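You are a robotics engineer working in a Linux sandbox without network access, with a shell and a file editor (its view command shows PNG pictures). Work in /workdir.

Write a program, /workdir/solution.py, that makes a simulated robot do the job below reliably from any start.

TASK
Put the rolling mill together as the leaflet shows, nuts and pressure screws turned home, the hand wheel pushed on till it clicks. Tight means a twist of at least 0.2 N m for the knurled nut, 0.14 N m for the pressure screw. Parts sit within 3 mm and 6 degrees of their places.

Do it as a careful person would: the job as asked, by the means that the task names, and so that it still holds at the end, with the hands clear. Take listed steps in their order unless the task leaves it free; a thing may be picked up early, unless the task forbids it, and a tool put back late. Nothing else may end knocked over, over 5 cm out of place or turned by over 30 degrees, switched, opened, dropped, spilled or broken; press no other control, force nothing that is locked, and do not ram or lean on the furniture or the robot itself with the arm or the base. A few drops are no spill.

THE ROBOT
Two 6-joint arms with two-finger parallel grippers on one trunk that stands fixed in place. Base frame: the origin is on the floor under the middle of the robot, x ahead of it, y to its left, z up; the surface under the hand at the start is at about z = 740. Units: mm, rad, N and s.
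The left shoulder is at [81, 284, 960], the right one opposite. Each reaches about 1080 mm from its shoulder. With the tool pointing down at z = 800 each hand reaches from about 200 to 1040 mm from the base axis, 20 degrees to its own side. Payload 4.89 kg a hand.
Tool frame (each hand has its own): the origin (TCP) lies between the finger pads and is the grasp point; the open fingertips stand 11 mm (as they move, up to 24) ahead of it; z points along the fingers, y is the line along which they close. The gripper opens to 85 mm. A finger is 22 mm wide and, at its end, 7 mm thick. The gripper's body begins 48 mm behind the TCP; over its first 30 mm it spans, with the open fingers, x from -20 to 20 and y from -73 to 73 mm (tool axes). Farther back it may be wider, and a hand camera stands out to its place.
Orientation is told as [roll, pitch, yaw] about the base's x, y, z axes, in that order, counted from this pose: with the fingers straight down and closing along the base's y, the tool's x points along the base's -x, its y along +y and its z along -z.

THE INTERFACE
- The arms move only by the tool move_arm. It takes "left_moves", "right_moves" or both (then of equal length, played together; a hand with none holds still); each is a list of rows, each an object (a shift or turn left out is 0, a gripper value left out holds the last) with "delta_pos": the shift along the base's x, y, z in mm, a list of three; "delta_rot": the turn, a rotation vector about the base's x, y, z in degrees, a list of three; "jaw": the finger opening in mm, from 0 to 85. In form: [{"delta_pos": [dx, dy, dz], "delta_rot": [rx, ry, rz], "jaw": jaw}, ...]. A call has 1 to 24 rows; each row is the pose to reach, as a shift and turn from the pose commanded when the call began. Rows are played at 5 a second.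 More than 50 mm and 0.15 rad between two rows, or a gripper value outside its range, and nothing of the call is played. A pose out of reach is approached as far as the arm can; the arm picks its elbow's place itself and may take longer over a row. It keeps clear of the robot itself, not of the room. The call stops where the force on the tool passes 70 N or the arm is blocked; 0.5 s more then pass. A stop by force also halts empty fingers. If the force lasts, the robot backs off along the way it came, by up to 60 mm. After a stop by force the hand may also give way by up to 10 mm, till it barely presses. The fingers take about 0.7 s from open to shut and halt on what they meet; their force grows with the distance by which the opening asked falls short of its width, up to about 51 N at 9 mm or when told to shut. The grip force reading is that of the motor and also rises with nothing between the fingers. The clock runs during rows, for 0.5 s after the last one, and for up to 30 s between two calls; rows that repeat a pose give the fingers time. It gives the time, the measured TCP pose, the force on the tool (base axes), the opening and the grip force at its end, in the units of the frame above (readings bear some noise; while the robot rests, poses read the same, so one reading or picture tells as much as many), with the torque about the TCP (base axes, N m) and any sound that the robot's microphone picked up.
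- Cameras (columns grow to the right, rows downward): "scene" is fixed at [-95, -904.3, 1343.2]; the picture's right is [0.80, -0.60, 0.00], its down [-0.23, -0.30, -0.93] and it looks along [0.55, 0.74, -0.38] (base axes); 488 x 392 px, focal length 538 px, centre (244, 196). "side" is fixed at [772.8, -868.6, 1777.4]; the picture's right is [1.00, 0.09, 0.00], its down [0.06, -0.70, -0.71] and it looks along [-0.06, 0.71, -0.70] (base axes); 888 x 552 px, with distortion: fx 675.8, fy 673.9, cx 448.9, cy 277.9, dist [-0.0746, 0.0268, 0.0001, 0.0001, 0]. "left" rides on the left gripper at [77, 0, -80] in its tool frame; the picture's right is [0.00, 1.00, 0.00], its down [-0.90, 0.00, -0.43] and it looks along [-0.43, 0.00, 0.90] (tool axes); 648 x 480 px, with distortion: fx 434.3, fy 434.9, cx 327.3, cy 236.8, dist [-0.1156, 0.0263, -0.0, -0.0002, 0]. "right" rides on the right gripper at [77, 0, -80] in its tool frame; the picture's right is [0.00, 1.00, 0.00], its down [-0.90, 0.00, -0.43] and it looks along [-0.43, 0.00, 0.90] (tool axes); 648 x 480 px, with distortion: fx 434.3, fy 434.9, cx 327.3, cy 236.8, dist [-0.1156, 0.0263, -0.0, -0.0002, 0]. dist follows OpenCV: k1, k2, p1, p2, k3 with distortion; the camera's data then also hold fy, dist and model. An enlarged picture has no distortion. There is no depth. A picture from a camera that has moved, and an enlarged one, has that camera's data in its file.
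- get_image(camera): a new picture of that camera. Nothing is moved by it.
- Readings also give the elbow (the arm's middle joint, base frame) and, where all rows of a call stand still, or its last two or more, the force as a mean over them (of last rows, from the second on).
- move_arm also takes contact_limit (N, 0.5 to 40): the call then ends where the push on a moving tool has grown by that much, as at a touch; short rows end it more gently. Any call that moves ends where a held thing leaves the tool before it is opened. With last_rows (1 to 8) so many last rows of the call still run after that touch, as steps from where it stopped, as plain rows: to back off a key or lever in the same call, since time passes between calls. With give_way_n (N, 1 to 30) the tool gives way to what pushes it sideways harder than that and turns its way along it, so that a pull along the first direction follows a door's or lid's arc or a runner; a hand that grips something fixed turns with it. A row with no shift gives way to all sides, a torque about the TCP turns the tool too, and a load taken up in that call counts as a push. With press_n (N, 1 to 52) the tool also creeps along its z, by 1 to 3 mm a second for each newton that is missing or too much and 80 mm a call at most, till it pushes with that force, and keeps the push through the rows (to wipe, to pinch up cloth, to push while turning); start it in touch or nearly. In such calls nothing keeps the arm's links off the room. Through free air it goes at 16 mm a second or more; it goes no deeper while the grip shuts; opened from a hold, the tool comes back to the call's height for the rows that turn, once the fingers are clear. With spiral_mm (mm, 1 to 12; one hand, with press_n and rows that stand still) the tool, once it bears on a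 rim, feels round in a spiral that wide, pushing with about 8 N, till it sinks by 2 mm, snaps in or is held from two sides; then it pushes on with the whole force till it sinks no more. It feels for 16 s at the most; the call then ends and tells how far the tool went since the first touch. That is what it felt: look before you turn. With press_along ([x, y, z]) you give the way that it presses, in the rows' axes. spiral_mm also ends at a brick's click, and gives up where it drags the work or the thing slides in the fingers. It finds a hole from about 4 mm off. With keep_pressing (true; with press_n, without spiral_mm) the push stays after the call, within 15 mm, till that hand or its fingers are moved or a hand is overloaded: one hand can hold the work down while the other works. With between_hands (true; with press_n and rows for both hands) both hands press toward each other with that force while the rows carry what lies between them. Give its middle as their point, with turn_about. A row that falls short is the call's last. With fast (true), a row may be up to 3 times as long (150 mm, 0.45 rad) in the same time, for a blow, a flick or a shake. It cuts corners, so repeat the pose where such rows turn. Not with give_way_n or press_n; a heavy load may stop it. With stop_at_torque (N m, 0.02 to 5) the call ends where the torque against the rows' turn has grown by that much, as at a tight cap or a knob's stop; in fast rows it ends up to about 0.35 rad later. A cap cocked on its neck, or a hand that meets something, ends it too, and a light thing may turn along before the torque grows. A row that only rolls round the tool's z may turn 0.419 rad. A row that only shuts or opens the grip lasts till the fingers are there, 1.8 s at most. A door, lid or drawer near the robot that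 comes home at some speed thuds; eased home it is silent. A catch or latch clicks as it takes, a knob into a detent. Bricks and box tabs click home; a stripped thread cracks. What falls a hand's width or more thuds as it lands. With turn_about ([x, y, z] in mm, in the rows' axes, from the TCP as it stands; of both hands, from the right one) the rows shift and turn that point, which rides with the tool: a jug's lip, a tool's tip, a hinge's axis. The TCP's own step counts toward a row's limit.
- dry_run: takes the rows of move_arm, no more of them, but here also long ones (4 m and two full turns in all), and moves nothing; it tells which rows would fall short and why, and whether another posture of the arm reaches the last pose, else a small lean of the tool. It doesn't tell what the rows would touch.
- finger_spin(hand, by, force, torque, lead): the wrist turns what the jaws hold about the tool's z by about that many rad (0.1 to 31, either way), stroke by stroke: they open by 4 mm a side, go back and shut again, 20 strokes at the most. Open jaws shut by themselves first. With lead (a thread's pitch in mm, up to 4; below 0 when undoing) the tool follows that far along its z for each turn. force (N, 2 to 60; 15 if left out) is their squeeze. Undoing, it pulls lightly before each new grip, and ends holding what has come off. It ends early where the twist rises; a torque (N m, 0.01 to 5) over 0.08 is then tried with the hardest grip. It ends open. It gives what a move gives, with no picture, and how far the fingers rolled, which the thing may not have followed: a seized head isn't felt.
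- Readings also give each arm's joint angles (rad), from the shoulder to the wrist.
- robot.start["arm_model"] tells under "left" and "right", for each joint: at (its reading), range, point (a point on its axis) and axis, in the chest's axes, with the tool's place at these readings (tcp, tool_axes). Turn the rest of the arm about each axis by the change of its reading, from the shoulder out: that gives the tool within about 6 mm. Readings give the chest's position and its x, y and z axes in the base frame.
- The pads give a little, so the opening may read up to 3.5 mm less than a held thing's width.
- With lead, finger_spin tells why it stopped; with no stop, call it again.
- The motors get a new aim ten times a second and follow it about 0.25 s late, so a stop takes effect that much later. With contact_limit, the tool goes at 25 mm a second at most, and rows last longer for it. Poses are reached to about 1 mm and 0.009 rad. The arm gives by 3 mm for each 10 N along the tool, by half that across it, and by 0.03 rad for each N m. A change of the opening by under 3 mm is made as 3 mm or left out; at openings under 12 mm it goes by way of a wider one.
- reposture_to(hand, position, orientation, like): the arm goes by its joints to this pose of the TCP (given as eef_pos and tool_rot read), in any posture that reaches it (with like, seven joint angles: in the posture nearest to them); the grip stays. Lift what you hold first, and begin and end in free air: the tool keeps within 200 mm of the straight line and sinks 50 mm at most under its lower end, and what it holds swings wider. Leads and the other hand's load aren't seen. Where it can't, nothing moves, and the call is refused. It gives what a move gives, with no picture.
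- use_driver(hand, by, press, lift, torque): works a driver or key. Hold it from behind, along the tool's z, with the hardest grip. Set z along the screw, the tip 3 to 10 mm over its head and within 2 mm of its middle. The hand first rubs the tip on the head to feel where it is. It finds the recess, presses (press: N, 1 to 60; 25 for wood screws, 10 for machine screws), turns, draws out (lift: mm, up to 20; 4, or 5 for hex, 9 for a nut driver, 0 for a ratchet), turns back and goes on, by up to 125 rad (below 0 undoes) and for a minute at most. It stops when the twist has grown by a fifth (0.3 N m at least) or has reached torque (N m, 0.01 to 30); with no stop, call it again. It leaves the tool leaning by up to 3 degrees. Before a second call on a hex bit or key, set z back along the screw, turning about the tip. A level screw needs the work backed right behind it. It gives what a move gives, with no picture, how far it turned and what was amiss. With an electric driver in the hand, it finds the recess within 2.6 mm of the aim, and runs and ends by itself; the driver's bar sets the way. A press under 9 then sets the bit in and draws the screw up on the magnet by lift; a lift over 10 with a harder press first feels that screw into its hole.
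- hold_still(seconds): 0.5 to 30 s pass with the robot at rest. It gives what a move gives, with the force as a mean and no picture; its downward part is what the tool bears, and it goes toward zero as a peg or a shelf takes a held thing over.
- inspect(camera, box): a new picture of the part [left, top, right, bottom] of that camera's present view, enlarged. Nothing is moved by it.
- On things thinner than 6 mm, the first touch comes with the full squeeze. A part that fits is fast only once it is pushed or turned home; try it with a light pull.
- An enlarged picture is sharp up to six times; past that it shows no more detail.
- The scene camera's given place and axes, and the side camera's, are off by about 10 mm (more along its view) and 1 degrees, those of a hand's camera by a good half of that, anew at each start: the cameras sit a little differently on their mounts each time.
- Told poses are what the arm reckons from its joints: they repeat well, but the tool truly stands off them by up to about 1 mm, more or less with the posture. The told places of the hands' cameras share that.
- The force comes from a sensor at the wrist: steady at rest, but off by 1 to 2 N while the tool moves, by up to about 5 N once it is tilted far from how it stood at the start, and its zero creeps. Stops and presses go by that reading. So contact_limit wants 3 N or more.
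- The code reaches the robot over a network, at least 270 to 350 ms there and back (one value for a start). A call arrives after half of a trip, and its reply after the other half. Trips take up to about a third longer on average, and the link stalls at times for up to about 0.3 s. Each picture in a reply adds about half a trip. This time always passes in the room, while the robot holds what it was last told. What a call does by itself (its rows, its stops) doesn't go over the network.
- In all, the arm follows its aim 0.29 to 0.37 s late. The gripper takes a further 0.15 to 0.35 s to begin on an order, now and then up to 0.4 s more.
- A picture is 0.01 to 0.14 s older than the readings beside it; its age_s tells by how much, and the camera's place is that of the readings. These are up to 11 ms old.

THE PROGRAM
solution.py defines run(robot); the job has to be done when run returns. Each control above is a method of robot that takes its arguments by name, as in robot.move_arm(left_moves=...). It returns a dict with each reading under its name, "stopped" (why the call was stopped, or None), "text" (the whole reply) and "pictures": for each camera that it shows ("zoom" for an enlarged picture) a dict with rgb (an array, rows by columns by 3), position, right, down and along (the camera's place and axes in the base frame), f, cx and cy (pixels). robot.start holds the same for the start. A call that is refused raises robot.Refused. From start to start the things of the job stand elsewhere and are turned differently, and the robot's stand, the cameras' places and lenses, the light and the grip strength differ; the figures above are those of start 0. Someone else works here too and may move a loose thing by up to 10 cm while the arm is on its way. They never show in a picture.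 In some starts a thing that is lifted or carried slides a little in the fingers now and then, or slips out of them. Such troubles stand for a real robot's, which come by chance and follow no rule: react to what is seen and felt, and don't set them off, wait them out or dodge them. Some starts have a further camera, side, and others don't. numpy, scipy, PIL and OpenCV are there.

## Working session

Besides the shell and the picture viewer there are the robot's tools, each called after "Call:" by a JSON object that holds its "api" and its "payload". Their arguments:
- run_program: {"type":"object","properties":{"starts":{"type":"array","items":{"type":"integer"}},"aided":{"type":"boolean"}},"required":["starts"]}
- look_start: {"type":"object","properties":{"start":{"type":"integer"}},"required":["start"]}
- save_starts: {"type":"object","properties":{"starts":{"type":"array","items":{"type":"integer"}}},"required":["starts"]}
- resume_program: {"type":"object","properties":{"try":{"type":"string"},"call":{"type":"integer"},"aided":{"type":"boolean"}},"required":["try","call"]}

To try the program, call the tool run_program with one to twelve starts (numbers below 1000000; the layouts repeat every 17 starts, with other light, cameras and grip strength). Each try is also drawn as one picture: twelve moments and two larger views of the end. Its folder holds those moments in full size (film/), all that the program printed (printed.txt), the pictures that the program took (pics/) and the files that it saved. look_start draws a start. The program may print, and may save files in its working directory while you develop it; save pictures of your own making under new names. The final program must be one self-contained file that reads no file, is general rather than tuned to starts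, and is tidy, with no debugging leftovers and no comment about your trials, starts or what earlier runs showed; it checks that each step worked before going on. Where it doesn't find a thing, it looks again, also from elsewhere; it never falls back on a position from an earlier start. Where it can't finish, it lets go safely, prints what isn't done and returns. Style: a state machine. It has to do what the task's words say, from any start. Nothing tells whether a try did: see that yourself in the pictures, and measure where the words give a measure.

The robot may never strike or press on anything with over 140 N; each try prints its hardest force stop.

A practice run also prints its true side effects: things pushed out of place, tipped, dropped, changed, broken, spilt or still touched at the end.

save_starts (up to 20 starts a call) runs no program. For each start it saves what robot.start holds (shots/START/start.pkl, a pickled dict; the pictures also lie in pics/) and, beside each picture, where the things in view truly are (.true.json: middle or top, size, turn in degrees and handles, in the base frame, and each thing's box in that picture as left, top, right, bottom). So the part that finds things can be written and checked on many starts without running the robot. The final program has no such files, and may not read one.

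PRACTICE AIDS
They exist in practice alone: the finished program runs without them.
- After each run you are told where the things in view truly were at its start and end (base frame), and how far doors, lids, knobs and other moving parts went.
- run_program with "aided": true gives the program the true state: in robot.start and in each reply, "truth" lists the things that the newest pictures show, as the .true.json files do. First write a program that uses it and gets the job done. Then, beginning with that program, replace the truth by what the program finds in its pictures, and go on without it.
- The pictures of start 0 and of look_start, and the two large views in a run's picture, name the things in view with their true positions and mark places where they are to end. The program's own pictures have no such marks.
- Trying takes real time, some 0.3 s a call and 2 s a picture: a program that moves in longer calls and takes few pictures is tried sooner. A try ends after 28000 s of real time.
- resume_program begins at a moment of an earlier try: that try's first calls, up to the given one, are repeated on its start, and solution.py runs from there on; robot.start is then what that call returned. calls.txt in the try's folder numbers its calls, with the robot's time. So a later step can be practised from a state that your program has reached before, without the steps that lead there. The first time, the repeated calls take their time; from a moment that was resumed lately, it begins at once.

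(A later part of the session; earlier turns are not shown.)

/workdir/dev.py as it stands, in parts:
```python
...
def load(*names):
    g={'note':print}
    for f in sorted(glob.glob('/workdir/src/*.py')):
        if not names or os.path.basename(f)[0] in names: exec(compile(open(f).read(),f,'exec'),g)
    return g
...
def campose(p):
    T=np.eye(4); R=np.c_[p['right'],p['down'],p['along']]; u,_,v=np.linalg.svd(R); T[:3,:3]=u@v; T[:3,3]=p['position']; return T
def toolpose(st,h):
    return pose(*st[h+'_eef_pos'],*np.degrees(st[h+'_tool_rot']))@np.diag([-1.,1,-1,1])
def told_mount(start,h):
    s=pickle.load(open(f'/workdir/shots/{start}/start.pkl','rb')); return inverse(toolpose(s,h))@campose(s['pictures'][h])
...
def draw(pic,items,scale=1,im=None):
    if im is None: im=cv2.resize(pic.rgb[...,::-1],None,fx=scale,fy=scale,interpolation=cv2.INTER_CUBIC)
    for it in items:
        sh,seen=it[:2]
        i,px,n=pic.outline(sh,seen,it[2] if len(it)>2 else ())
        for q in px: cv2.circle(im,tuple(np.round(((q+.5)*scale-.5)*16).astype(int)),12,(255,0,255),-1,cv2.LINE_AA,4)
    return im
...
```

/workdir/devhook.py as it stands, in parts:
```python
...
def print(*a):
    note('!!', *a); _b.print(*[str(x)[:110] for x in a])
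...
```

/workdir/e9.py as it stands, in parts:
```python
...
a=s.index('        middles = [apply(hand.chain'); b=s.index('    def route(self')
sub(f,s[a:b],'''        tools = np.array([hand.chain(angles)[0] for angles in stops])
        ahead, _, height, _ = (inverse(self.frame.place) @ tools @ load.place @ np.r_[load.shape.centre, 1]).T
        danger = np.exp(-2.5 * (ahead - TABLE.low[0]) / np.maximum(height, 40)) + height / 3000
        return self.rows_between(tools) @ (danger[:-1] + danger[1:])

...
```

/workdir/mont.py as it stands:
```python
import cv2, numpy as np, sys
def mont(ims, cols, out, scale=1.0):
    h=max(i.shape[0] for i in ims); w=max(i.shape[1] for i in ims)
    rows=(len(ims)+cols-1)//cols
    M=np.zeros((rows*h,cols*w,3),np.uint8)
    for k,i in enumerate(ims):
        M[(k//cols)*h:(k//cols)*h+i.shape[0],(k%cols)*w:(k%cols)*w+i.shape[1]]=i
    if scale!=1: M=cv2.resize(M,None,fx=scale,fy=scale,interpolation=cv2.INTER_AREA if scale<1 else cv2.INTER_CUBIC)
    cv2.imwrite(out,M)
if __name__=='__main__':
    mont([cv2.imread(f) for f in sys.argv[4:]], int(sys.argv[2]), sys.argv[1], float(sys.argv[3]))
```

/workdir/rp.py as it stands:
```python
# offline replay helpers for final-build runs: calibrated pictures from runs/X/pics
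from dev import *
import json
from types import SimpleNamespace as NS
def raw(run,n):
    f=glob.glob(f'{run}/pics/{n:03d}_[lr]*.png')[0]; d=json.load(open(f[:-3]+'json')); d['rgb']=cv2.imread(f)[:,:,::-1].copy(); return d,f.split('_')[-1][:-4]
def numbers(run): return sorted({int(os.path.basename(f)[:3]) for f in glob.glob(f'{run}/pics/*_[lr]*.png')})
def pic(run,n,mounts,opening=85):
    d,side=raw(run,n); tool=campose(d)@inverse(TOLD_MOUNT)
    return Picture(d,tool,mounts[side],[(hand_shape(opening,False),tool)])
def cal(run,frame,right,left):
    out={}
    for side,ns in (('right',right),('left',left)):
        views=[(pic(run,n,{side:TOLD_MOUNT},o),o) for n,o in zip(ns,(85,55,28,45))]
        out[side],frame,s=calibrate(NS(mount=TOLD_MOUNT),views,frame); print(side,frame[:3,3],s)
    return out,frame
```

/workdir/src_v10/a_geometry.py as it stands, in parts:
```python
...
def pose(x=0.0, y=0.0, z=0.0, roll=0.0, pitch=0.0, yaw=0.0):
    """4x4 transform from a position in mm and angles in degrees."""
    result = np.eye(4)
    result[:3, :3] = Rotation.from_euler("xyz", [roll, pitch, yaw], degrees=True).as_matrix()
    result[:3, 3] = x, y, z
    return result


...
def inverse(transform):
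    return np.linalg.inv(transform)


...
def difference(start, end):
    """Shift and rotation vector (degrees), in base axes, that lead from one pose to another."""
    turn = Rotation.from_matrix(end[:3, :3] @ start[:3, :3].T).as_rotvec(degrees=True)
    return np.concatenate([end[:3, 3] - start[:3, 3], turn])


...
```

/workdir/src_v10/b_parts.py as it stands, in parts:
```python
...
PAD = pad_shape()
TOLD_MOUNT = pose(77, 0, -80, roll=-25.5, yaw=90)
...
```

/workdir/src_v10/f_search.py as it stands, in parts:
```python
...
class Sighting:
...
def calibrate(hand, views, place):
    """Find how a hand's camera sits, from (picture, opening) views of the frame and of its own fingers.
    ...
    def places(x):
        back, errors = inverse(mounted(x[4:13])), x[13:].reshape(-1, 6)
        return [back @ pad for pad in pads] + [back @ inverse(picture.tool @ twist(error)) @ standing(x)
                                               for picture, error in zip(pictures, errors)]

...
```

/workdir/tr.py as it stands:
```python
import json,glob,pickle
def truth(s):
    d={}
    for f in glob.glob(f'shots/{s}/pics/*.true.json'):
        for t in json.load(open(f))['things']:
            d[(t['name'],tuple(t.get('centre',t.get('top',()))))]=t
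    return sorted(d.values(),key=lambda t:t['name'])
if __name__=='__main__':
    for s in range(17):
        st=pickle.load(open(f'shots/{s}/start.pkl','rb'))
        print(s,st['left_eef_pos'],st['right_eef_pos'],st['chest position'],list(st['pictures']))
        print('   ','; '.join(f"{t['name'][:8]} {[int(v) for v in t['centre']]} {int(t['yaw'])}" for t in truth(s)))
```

View /workdir/view/a.png

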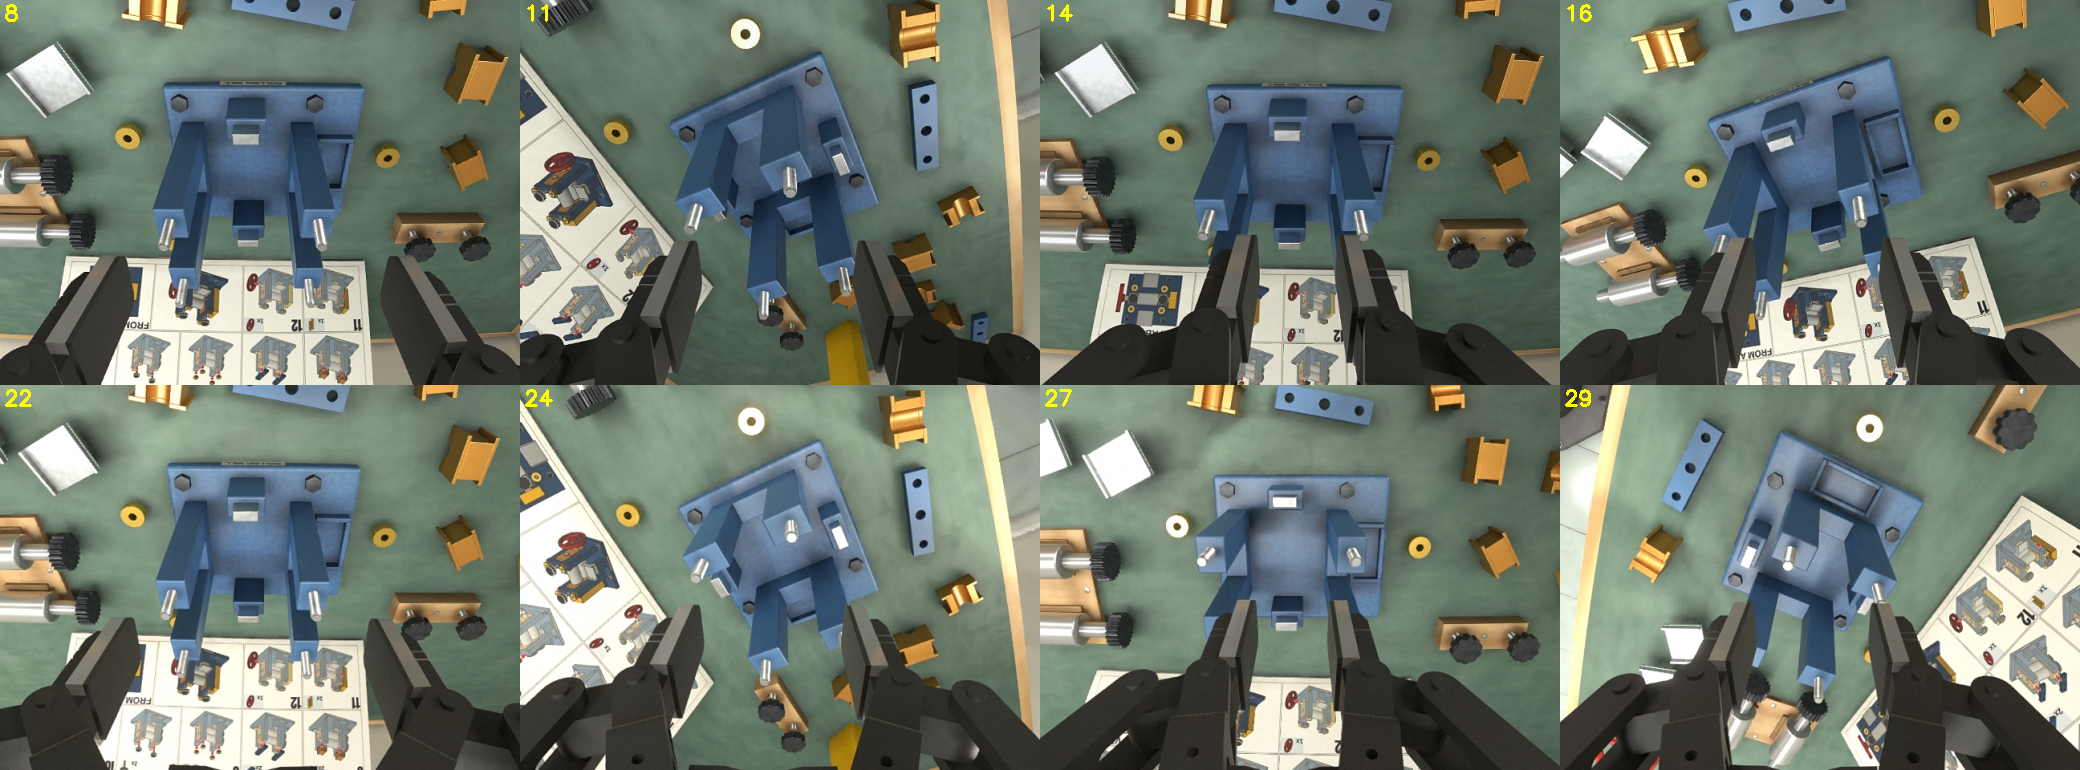

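```bash
cd /workdir; export OMP_NUM_THREADS=1 OPENBLAS_NUM_THREADS=1; sed -n '/^def fit_edges/,$p' src/c_vision.py; grep -n "PAD\b\|def fingertip" -A3 src/b_parts.py | head -40; grep -h "calibrated" runs/0*/log.txt | awk '{print $2,$3,$4,$5,$6,$7,$8,$9}' | tr -d '[]' | awk '{print $1,$4}' | awk '{k=$1; v=$2; b=sprintf("%s %.0f",k,v); h[b]++} END{for(b in h) print b,h[b]}' | sort
```

```text
def fit_edges(sights, places, spread, reaches):
    """Adjust parameters till the edges of shapes lie on the edges in pictures.

    sights: (picture, shape, blockers) triples; places(x): each shape's pose in its camera's frame;
    spread: prior deviation of each parameter; reaches: search range in mm for each round.
    Returns the parameters, the share of each sight's edges that was found, and the covariance.
    """
    spread = np.asarray(spread, float)
    x = np.zeros(len(spread))
    normal, support = np.eye(len(x)), []
    for reach in reaches:
        seen = places(x)
        nudged = [places(x + 0.01 * row) for row in np.eye(len(x))]
        rows, gaps, weights, widths, support = [], [], [], [], []
        for k, (picture, shape, blockers) in enumerate(sights):
            index, pixels, normals = picture.outline(shape, seen[k], blockers)
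            if len(index) < 8:
                support.append(0.0)
                continue
            points = shape.points[index]
            scale = picture.focal[0] / np.median(apply(seen[k], points)[:, 2])
            width = max(reach * scale, 1.5)
            offsets, clarity = picture.edge_offsets(pixels, normals, width)
            slopes = [((picture.pixels(apply(place[k], points)) - pixels) * normals).sum(1) for place in nudged]
            rows.append(np.array(slopes).T * 100 * spread)
            gaps.append(offsets)
            weights.append(clarity / (1.0 + 0.5 * width) ** 2)
            widths.append(np.full(len(index), width))
            support.append(float(np.mean(clarity * (np.abs(offsets) < max(0.5 * scale, 1.2)))))
        if not rows:
            break
        rows, gaps, weights, widths = np.vstack(rows), *map(np.concatenate, (gaps, weights, widths))
        step = np.zeros(len(x))
        for tolerance in (1.0, 0.6, 0.4, 0.3):
            robust = weights / (1 + ((gaps - rows @ step) / (tolerance * widths)) ** 2) ** 2
            normal = rows.T @ (rows * robust[:, None]) + np.eye(len(x))
            step = np.linalg.solve(normal, rows.T @ (robust * gaps) - x / spread)
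        x = x + step * spread
    return x, support, np.linalg.inv(normal) * np.outer(spread, spread)
6:def fingertip(opening):
7-    """How far the fingertips stand ahead of the TCP."""
8-    return np.sqrt(57.15 ** 2 - (opening / 2 - 5.5) ** 2) - 32.5
9-
--
38:PAD = pad_shape()
39-TOLD_MOUNT = pose(77, 0, -80, roll=-25.5, yaw=90)
40-
41-# ---------------------------------------------------------------- the parts
left 739 19
left 740 48
left 741 6
right 738 8
right 739 57
right 740 6
right 741 2
```

```bash
cd /workdir; export OMP_NUM_THREADS=1 OPENBLAS_NUM_THREADS=1; cat > t41.py <<'E'
from rp import *
import dev
run='runs/063_start511'
G=calibrate.__globals__
orig=G['fit_edges']
def spy(sights,places,spread,reaches):
    r=orig(sights,places,spread,reaches)
    if len(sights)>6:
        print(np.round(r[0][:13],3),np.round(r[1],2))
        ims=[]
        for x in (np.zeros_like(r[0]),r[0]):
            P=places(x); row=[]
            for k in range(4):
                im=draw(sights[2*k][0],[(PAD,P[2*k]),(PAD,P[2*k+1])],2)
                row.append(im[480:900,100:1200])
            ims.append(np.vstack(row))
        cv2.imwrite('view/a.png',np.hstack(ims))
    return r
G['fit_edges']=spy
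f0=pose(851.7,94.6,740.,yaw=-0.39)
m,f=cal(run,f0,(8,11,14,16),(22,24,27,29))
E
python3 t41.py
```

```text
[ 0.41  0.81 -0.24  0.33 -0.73  0.92  1.71  0.03  0.22 -0.26  0.    0.   -0.  ] [0.76 0.85 0.84 0.87 0.85 0.86 0.85 0.83 0.72 0.77 0.7  0.71]
right [850.4  100.48 739.18] 0.7134525829227822
[-0.33  0.13 -0.68  0.09  0.16 -1.61 -4.61 -0.11  0.04 -0.11 -0.01 -0.    0.  ] [0.76 0.77 0.84 0.71 0.91 0.84 0.84 0.79 0.71 0.77 0.7  0.72]
left [849.6   99.66 734.68] 0.7161554896560174
```

View /workdir/view/a.png

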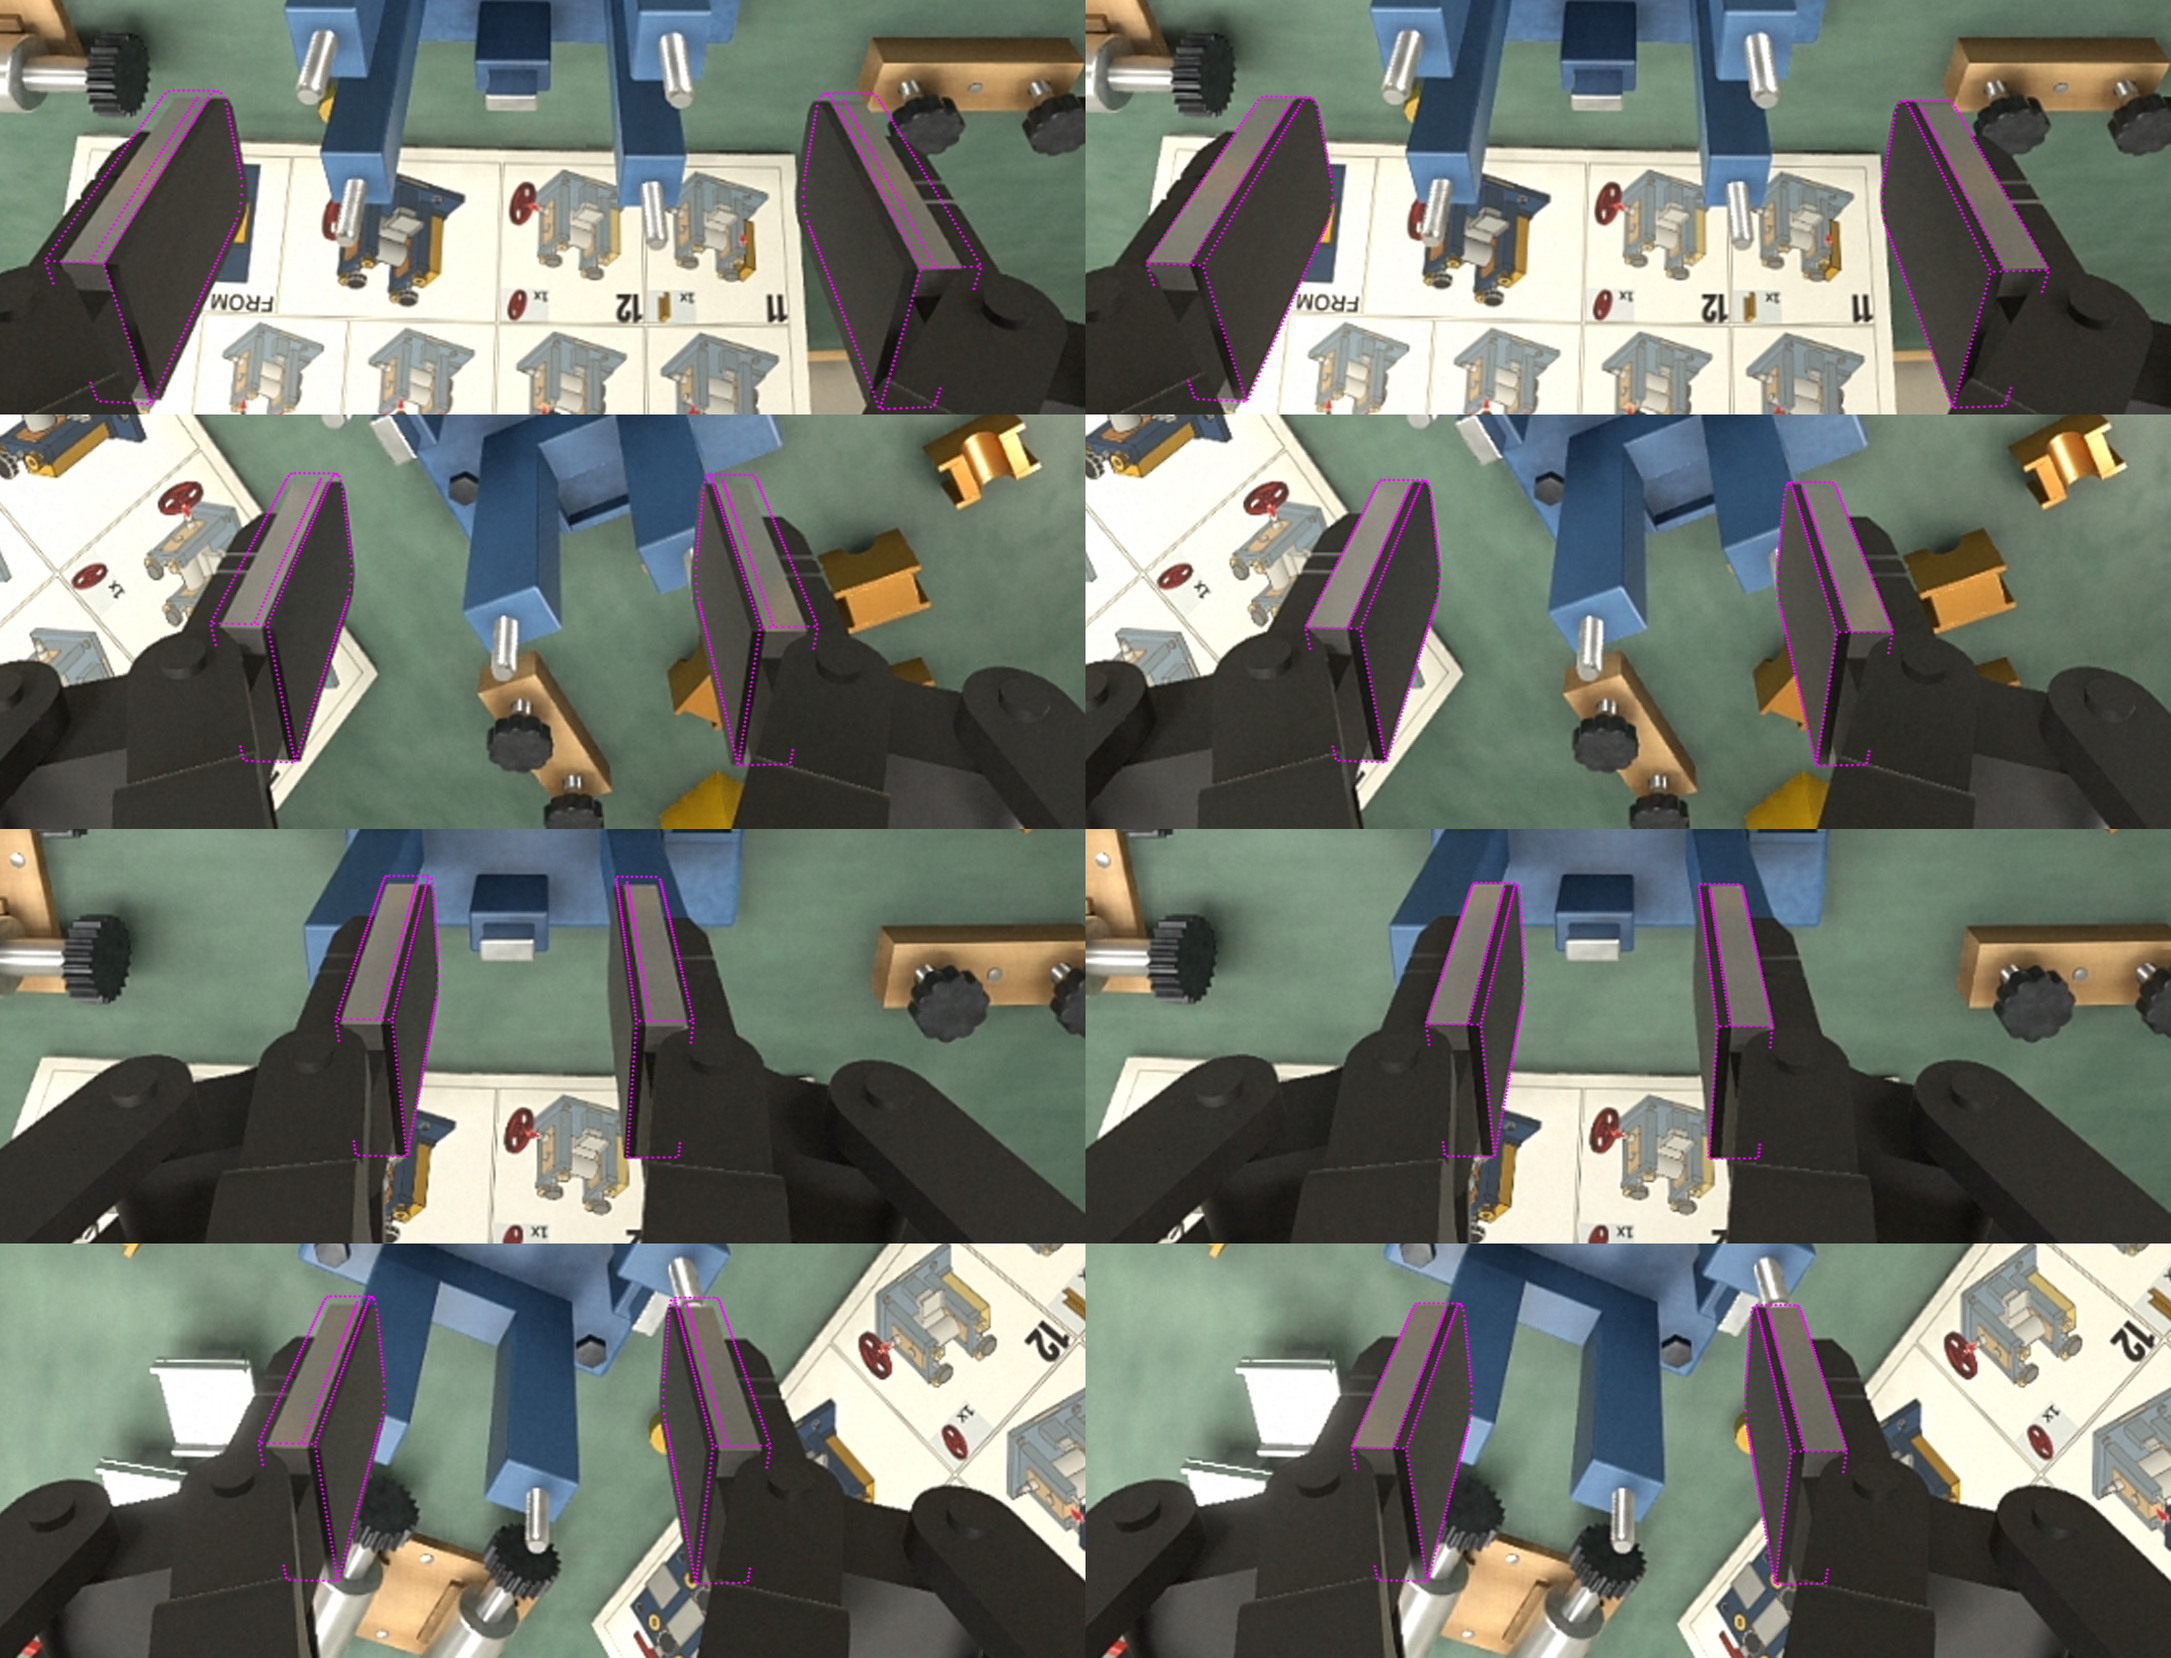

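Call:
{"api": "save_starts", "payload": {"starts": [511]}}

```text
shots/511: start.pkl, pics/000_scene.true.json, pics/000_right.true.json, pics/000_left.true.json, pics/000_side.true.json
```

```bash
cd /workdir; export OMP_NUM_THREADS=1 OPENBLAS_NUM_THREADS=1; cat > t42.py <<'E'
from dev import *
for s in sorted(int(x) for x in os.listdir('shots') if x.isdigit()):
    st=pickle.load(open(f'shots/{s}/start.pkl','rb'))
    print(s,*[(np.round(difference(TOLD_MOUNT,told_mount(s,h)),1).tolist(),round(st['pictures'][h]['f'],1)) for h in ('left','right')])
E
python3 t42.py; cat runs/063_start511/pics/022_left.json; sed -n 1,75p src/c_vision.py
```

```text
0 ([1.0, 0.1, 0.0, -0.1, -0.0, 0.1], 434.3) ([0.5, 0.4, 1.1, -0.1, 0.0, 0.0], 434.3)
1 ([-1.1, 0.7, 0.2, -0.0, 0.0, 0.0], 434.3) ([-1.2, 0.3, 1.2, 0.0, -0.0, -0.0], 434.3)
2 ([-0.5, -0.8, 0.2, 0.1, 0.1, 0.1], 434.3) ([-0.3, -0.7, 0.6, 0.1, 0.0, 0.1], 434.3)
3 ([0.7, -0.4, 0.3, -0.0, 0.0, 0.0], 434.3) ([0.8, -0.5, 1.2, -0.0, -0.0, 0.0], 434.3)
4 ([0.8, -0.7, 0.4, 0.0, -0.1, 0.1], 434.3) ([1.0, -0.2, 0.7, -0.0, -0.0, 0.1], 434.3)
5 ([-1.0, 0.1, 0.1, 0.1, -0.1, 0.1], 434.3) ([-0.9, -0.2, 0.9, 0.1, -0.0, 0.0], 434.3)
6 ([0.3, -0.7, 0.2, -0.1, 0.0, -0.1], 434.3) ([0.5, -0.4, 0.9, -0.0, 0.0, -0.0], 434.3)
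7 ([-1.1, 0.0, 0.5, -0.0, -0.1, 0.1], 434.3) ([-1.2, -0.1, 1.0, -0.0, -0.1, 0.1], 434.3)
8 ([-1.1, -0.2, 0.0, -0.1, 0.0, 0.1], 434.3) ([-0.6, -0.7, 1.0, -0.0, -0.0, 0.1], 434.3)
9 ([-0.9, -0.0, 0.0, 0.1, 0.0, 0.0], 434.3) ([-1.1, -0.6, 0.9, -0.0, 0.1, 0.0], 434.3)
10 ([0.0, 0.6, 0.0, -0.0, 0.1, -0.1], 434.3) ([0.1, 0.8, 0.7, 0.0, 0.1, -0.0], 434.3)
11 ([-0.8, -0.4, 0.2, -0.0, 0.0, 0.1], 434.3) ([-0.5, -0.4, 0.8, -0.0, 0.1, 0.0], 434.3)
12 ([0.8, -0.6, 0.3, -0.1, -0.0, -0.1], 434.3) ([0.8, -0.2, 0.7, -0.0, 0.0, -0.1], 434.3)
13 ([0.3, 0.2, 0.3, -0.0, 0.0, -0.1], 434.3) ([-0.0, 0.7, 0.9, -0.1, 0.1, -0.1], 434.3)
14 ([0.2, 0.9, 0.3, 0.1, 0.1, -0.1], 434.3) ([-1.6, 0.8, 3.9, 0.1, 0.1, -0.0], 434.3)
15 ([-0.9, 0.4, 0.1, -0.1, 0.0, -0.1], 434.3) ([-1.0, 0.0, 1.0, -0.1, 0.1, -0.1], 434.3)
16 ([0.9, 0.4, 0.2, -0.0, 0.0, 0.0], 434.3) ([0.9, 0.9, 1.5, -0.0, -0.0, -0.0], 434.3)
416 ([1.0, -0.1, 0.2, 0.0, -0.1, 0.1], 434.3) ([0.7, 0.6, 1.0, 0.1, -0.1, 0.1], 434.3)
420 ([0.6, 0.6, 0.5, -0.0, -0.1, -0.0], 434.3) ([0.6, 0.8, 1.0, 0.0, 0.0, 0.0], 434.3)
511 ([3.7, 0.8, 1.9, 0.0, 0.1, 0.1], 434.3) ([-0.3, 1.1, 1.1, 0.1, 0.0, 0.1], 434.3)
1000 ([0.4, 0.0, 0.5, -0.1, -0.0, -0.1], 434.3) ([0.1, 0.5, 0.4, -0.1, 0.0, 0.0], 434.3)
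1001 ([0.3, -0.2, 1.5, 0.1, -0.1, -0.1], 434.3) ([0.6, 0.3, 1.1, 0.1, -0.0, -0.0], 434.3)
1002 ([0.3, 0.7, 0.4, -0.0, -0.1, -0.1], 434.3) ([-0.1, 0.6, 0.9, 0.0, -0.0, -0.1], 434.3)
1003 ([-0.3, 1.0, 0.1, -0.0, -0.0, -0.1], 434.3) ([-0.5, 0.7, 0.8, -0.1, -0.1, -0.1], 434.3)
1004 ([0.0, -0.9, 0.3, 0.0, 0.0, 0.0], 434.3) ([0.6, -0.8, 1.3, 0.0, 0.0, 0.0], 434.3)
1005 ([-0.6, -0.7, 0.2, 0.1, -0.0, -0.1], 434.3) ([-0.3, -0.8, 0.9, 0.0, -0.0, -0.0], 434.3)
1006 ([0.3, -0.6, 0.1, 0.1, 0.1, 0.1], 434.3) ([2.6, -0.2, 1.8, 0.1, 0.0, 0.1], 434.3)
1007 ([0.6, -0.6, 0.2, 0.0, 0.0, -0.0], 434.3) ([0.9, -0.7, 1.1, 0.0, 0.0, -0.1], 434.3)
1008 ([0.0, 1.2, 0.2, 0.0, 0.0, 0.1], 434.3) ([0.0, 0.9, 0.9, 0.1, 0.0, 0.0], 434.3)
1009 ([0.7, 0.1, 0.3, -0.1, 0.1, -0.0], 434.3) ([0.7, 0.3, 0.8, 0.0, 0.0, 0.0], 434.3)
1010 ([-0.4, -0.8, 0.5, -0.0, -0.1, -0.1], 434.3) ([-0.2, -0.8, 1.0, -0.1, -0.0, -0.0], 434.3)
1011 ([-0.3, 0.6, 0.1, 0.0, 0.1, 0.1], 434.3) ([-1.1, 0.4, 2.4, 0.0, 0.0, 0.1], 434.3)
1012 ([-0.9, -0.3, 0.1, 0.0, 0.1, 0.0], 434.3) ([-0.3, -0.8, 1.0, -0.0, 0.0, 0.0], 434.3)
1013 ([0.5, -0.1, 0.3, -0.0, -0.0, -0.1], 434.3) ([0.7, 0.3, 0.7, 0.0, -0.0, -0.0], 434.3)
1014 ([0.0, 0.6, 0.0, -0.0, 0.1, 0.0], 434.3) ([-0.1, 0.6, 0.9, -0.1, 0.0, 0.1], 434.3)
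1015 ([-0.5, -0.8, 0.1, -0.0, -0.0, -0.0], 434.3) ([-3.7, -0.6, 8.1, -0.0, -0.1, -0.0], 434.3)
1016 ([-0.5, -0.8, 0.3, -0.0, 0.1, -0.0], 434.3) ([-0.3, -0.6, 0.9, 0.0, 0.1, -0.0], 434.3)
1017 ([0.8, -0.6, 0.4, 0.0, -0.0, 0.0], 434.3) ([0.6, -0.1, 0.8, 0.0, -0.0, -0.0], 434.3)
1018 ([-1.1, -0.5, 0.2, 0.1, 0.0, -0.1], 434.3) ([-0.3, -0.7, 1.0, 0.1, -0.0, -0.0], 434.3)
1019 ([-0.5, 0.7, 0.2, 0.1, 0.0, 0.0], 434.3) ([-0.4, 1.0, 1.3, 0.1, -0.0, 0.0], 434.3)
{"position": [640.5, 110.2, 1048.1], "right": [-0.0035, 1.0, -0.0015], "down": [0.7693, 0.0037, 0.639], "along": [0.6389, 0.0012, -0.7693], "f": 434.3, "cx": 327.3, "cy": 236.8, "fy": 434.9, "dist": [-0.1156, 0.0263, -0.0, -0.0002, 0], "model": "radial", "age_s": 0.015}# ---------------------------------------------------------------- vision

EDGE_CONTRAST = 2.5
DIRECTIONS = 12


class Picture:
    """A picture with its lens, the pose of the tool that took it and the camera's mount on that tool."""

    def __init__(self, data, tool, mount, blockers=()):
        self.rgb = np.ascontiguousarray(data["rgb"], np.uint8)
        self.focal = np.array([data["f"], data.get("fy", data["f"])], np.float32)
        self.centre = np.array([data["cx"], data["cy"]], np.float32) - 0.5
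        self.lens = np.array(data.get("dist", (0, 0)), np.float32)[:2]
        self.tool, self.mount = tool, mount
        self.blockers = list(blockers)

    @property
    def camera(self):
        return self.tool @ self.mount

    def slopes(self):
        """Gradients of the three colours, along the columns and along the rows."""
        tones = cv2.GaussianBlur(np.sqrt(self.rgb.astype(np.float32) + 12) * 20, (0, 0), 0.9)
        return [cv2.Sobel(tones, -1, dx, 1 - dx, scale=0.125) for dx in (1, 0)]

    def edge_maps(self):
        """For each of several directions, how clear an edge with that normal lies near each pixel."""
        gx, gy = self.slopes
        xx, xy, yy = ((a * b).mean(2) for a, b in ((gx, gx), (gx, gy), (gy, gy)))
        maps = []
        for angle in np.arange(DIRECTIONS) * np.pi / DIRECTIONS:
            c, s = float(np.cos(angle)), float(np.sin(angle))
            across = c * c * xx + 2 * c * s * xy + s * s * yy
            clarity = np.maximum(across - 3 * (xx + yy - across), 0) / (across + (2 * EDGE_CONTRAST) ** 2)
            maps.append(cv2.GaussianBlur(cv2.dilate(clarity, np.ones((3, 3))), (0, 0), 1.0))
        return np.array(maps)

    def tints(self):
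        """How much redder, bluer and lighter than the green of the bench top each pixel is, whatever the cast."""
        tones = np.log(cv2.GaussianBlur(self.rgb.astype(np.float32), (0, 0), 1.2) + 6)
        tints = np.dstack([tones[..., 0] - tones[..., 1], tones[..., 2] - tones[..., 1], tones[..., 1]])
        green, samples = np.array([-0.14, -0.14, 4.7]), tints[::4, ::4].reshape(-1, 3)
        for cast in (0.42, 0.16, 0.11):
            red, blue, _ = (samples - green).T
            near = (np.abs(red + blue) < 0.11) & (np.abs(red - blue) < cast)
            if near.sum() > 200:
                green = np.median(samples[near], 0)
        return tints - green

    def paints(self):
        """The colour class of each pixel."""
        red, blue, light = self.tints.transpose(2, 0, 1)
        return np.select([(np.hypot(red, blue) < 0.095) & (light > -0.9) & (light < 0.45), blue - 0.5 * red > 0.19,
                          (red > 0.7) & (blue > -0.4), blue < -0.11, light > 0.3, light < -0.45],
                         [GREEN, BLUE, RED, GOLD, GLARE, DARK], GREY)

    def bent(self, x, y, z):
        """Columns and rows of points whose coordinates in the camera's frame are given."""
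        depth = np.maximum(z, 1.0)
        x, y = x / depth, y / depth
        square = np.minimum(x * x + y * y, 2.0)
        gain = 1 + square * (self.lens[0] + self.lens[1] * square)
        return x * gain * self.focal[0] + self.centre[0], y * gain * self.focal[1] + self.centre[1]

    def pixels(self, points):
        return np.stack(self.bent(*points.T), 1)

    def project(self, points):
        return self.pixels(apply(inverse(self.camera), np.atleast_2d(points)))
```

```bash
cd /workdir; export OMP_NUM_THREADS=1 OPENBLAS_NUM_THREADS=1; cat devhook.py | head -90; cat > t43.py <<'E'
from dev import *
import re
for run in sorted(glob.glob('runs/03[2-7]*')+glob.glob('runs/05[3-4]*')+glob.glob('runs/*start14')):
    fs=sorted(glob.glob(run+'/p*.pkl'),key=lambda f:int(re.findall(r'p(\d+)',os.path.basename(f))[0]) if re.findall(r'p(\d+)',os.path.basename(f)) else 0)
    fs=[f for f in fs if re.fullmatch(r'p\d+.pkl',os.path.basename(f))][:60]
    if len(fs)<20: continue
    data={'left':[],'right':[]}
    for f in fs:
        d=pickle.load(open(f,'rb')); st=d['state']
        if 'left_eef_pos' not in st: break
        h='left' if np.linalg.norm(np.array(d['position'])-st['left_eef_pos'])<130 else 'right'
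        T=toolpose(st,h); data[h].append((T[:3,:3],(campose(d)@inverse(TOLD_MOUNT)-T)[:3,3]))
    out=[]
    for h,v in data.items():
        if len(v)<6: continue
        for n in (5 if h=='left' else 6,99):
            A=np.vstack([np.c_[np.eye(3),R] for R,_ in v[:n]]); y=np.concatenate([g for _,g in v[:n]])
            x=np.linalg.lstsq(A,y,rcond=None)[0]
            out.append(f'{h[0]}{min(n,len(v))} b{np.round(x[:3],1).tolist()} d{np.round(x[3:],1).tolist()} r{np.std(A@x-y):.2f}')
    print(run[5:],*out,flush=True)
E
python3 t43.py 2>&1 | head -30
```

```text
# ---- development only
import pickle as _pk, time as _time, builtins as _b, base64 as _b64, zlib as _zl, traceback as _tb
np.set_printoptions(precision=2, suppress=True, linewidth=200)
_count = itertools.count()
_calls = [0]; _clock = [0.0]
RESUME = None; STOP_AT = 99; EXTRA = None; STEPS = None; HOOK = None
def note(*a, **k):
    with open('log.txt', 'a') as f: _b.print(*[round(float(x), 2) if isinstance(x, (float, np.floating)) else x for x in a], file=f)
def print(*a):
    note('!!', *a); _b.print(*[str(x)[:110] for x in a])
_picture = Hand.picture
def _saving(self, data):
    n = next(_count)
    d = dict(data, rgb=cv2.imencode('.png', np.asarray(data['rgb']))[1], side=self.side, told=TOLD_MOUNT, mount=self.mount, opening=self.opening,
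             state=_dump(_job[0]) if _job and _job[0].bench else None)
    _pk.dump(d, open(f'p{n:03d}.pkl', 'wb'))
    note(f'  [p{n:03d} {self.side}]')
    return _picture(self, data)
Hand.picture = _saving
_job = []
class _Robot:
    def __init__(self, robot): self._r = robot; self.start = robot.start; self.Refused = robot.Refused
    def __getattr__(self, name):
        def call(**k):
            _calls[0] += 1
            try: r = getattr(self._r, name)(**k)
            except self.Refused as e: note(f'  #{_calls[0]} {name} REFUSED {e}'); raise
            if name not in ('get_image', 'inspect', 'dry_run'):
                side = k.get('hand') or ('left' if 'left_moves' in k else 'right'); rows = k.get(side + '_moves', ())
                o = ' '.join(f'{a[:7]}={np.round(b, 2)}' for a, b in k.items() if 'moves' not in a and a != 'hand')
                jaw = [round(x['jaw']) for x in rows if 'jaw' in x]; _clock[0] = r.get('clock', 0)
                snd = [l for l in r['text'].splitlines() if any(w in l.lower() for w in ('sound', 'heard', 'click', 'thud', 'crack', 'leant', 'hardest'))]
                note(f"  #{_calls[0]} t={_clock[0]:.0f} {name[:4]} {side[0]}{len(rows)} {jaw or ''}{o} -> {np.array(r[side+'_eef_pos'])} F{np.array(r[side+'_ft_force'])} w{r[side+'_grip_width']} g{r[side+'_gripper_force']}",
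                      ('STOP ' + r['stopped'][:90]) if r['stopped'] else '', *snd)
                if name != 'move_arm' or 'spiral_mm' in k: note('     TEXT', ' | '.join(l for l in r['text'].splitlines() if not l.startswith(('left', 'right', 'chest', 'clock'))), 'torque', r[side + '_wrist_torque'])
            return r
        return call
_KINDS = {k.name: k for k in [FRAME, LEAFLET, *HOLDERS, *PARTS]}
def _dump(job):
    th = job.bench.things; L = _LEAF[0]
    return dict(things=[(t.kind.name, t.place, t.loose, t.score) for t in th], done=[(L.index(s), th.index(t)) for s, t in job.done.items() if t in th], calls=_calls[0],
                held=job.hold and job.plan and (job.plan.thing.kind.name, job.hold.place), step=L.index(job.step) if job.step in L else None,
                mounts=[((h.bias, h.looks), h.mount, h.aim) for h in job.hands], start=_START[0])
_START = [None]; _LEAF = [None]
_advance = Job.advance
def _logged(self, state):
    if state.__name__ == 'next_step':
        _pk.dump(_dump(self), open(f'state{len(self.done):02d}_{_calls[0]}.pkl', 'wb'))
        if len(self.done) >= STOP_AT: return None
    else: note(f'== {state.__name__} step {len(self.done)} {self.name if self.step else ""} cpu {_time.process_time():.0f}')
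    if HOOK: HOOK(self, state)
    new = _advance(self, state)
    if new and new.__name__ == 'approach':
        p = self.plan; note('plan', p.hand.side, p.thing.kind.name, p.thing.centre, 'tilt', angle_between(p.pick.tool[:3, 2], -Z), 'skew', p.pick.skew, 'w', p.grip.width, 'goal', p.goal and p.goal.rest[:3, 3])
    return new
Job.advance = _logged
_real_run = run
_init = Job.__init__
def _init2(self, robot):
    _init(self, robot); _job.append(self); _LEAF[0] = self.steps
    if STEPS: self.steps = [self.steps[i] for i in STEPS] + [s for i, s in enumerate(self.steps) if i not in STEPS]
Job.__init__ = _init2
def run(robot):
    try: _dev_run(_Robot(robot))
    except Exception: note(_tb.format_exc()); raise
def _dev_run(robot):
    if RESUME is None:
        s = robot.start; _START[0] = {'arm_model': s['arm_model'], 'chest position': s['chest position']}
        return _real_run(robot)
    d = _pk.loads(_zl.decompress(_b64.b64decode(RESUME))); _START[0] = d['start']; _calls[0] = d['calls']
    now = robot._r.hold_still(seconds=0.5); _calls[0] += 1
    robot.start = {**now, **d['start']}
    job = Job(robot)
    for h, (told, mount, aim) in zip(job.hands, d['mounts']): (h.bias, h.looks), h.mount, h.aim = told, mount, aim; h.read(now); h.aim = h.tool if aim is None else aim
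    things = [Thing(_KINDS[n], p, l, s) for n, p, l, s in d['things']]
    job.bench = Bench(things[0].place, job.hands); job.bench.frame, job.bench.leaflet = things[:2]; job.bench.things = things
    job.crew = Crew(job.hands, job.bench); job.done = {_LEAF[0][s]: things[i] for s, i in d['done']}
    if EXTRA: return EXTRA(job)
    job.run(job.next_step)
Traceback (most recent call last):
  File "/workdir/t43.py", line 10, in <module>
    if 'left_eef_pos' not in st: break
       ^^^^^^^^^^^^^^^^^^^^^^^^
TypeError: argument of type 'NoneType' is not iterable
```

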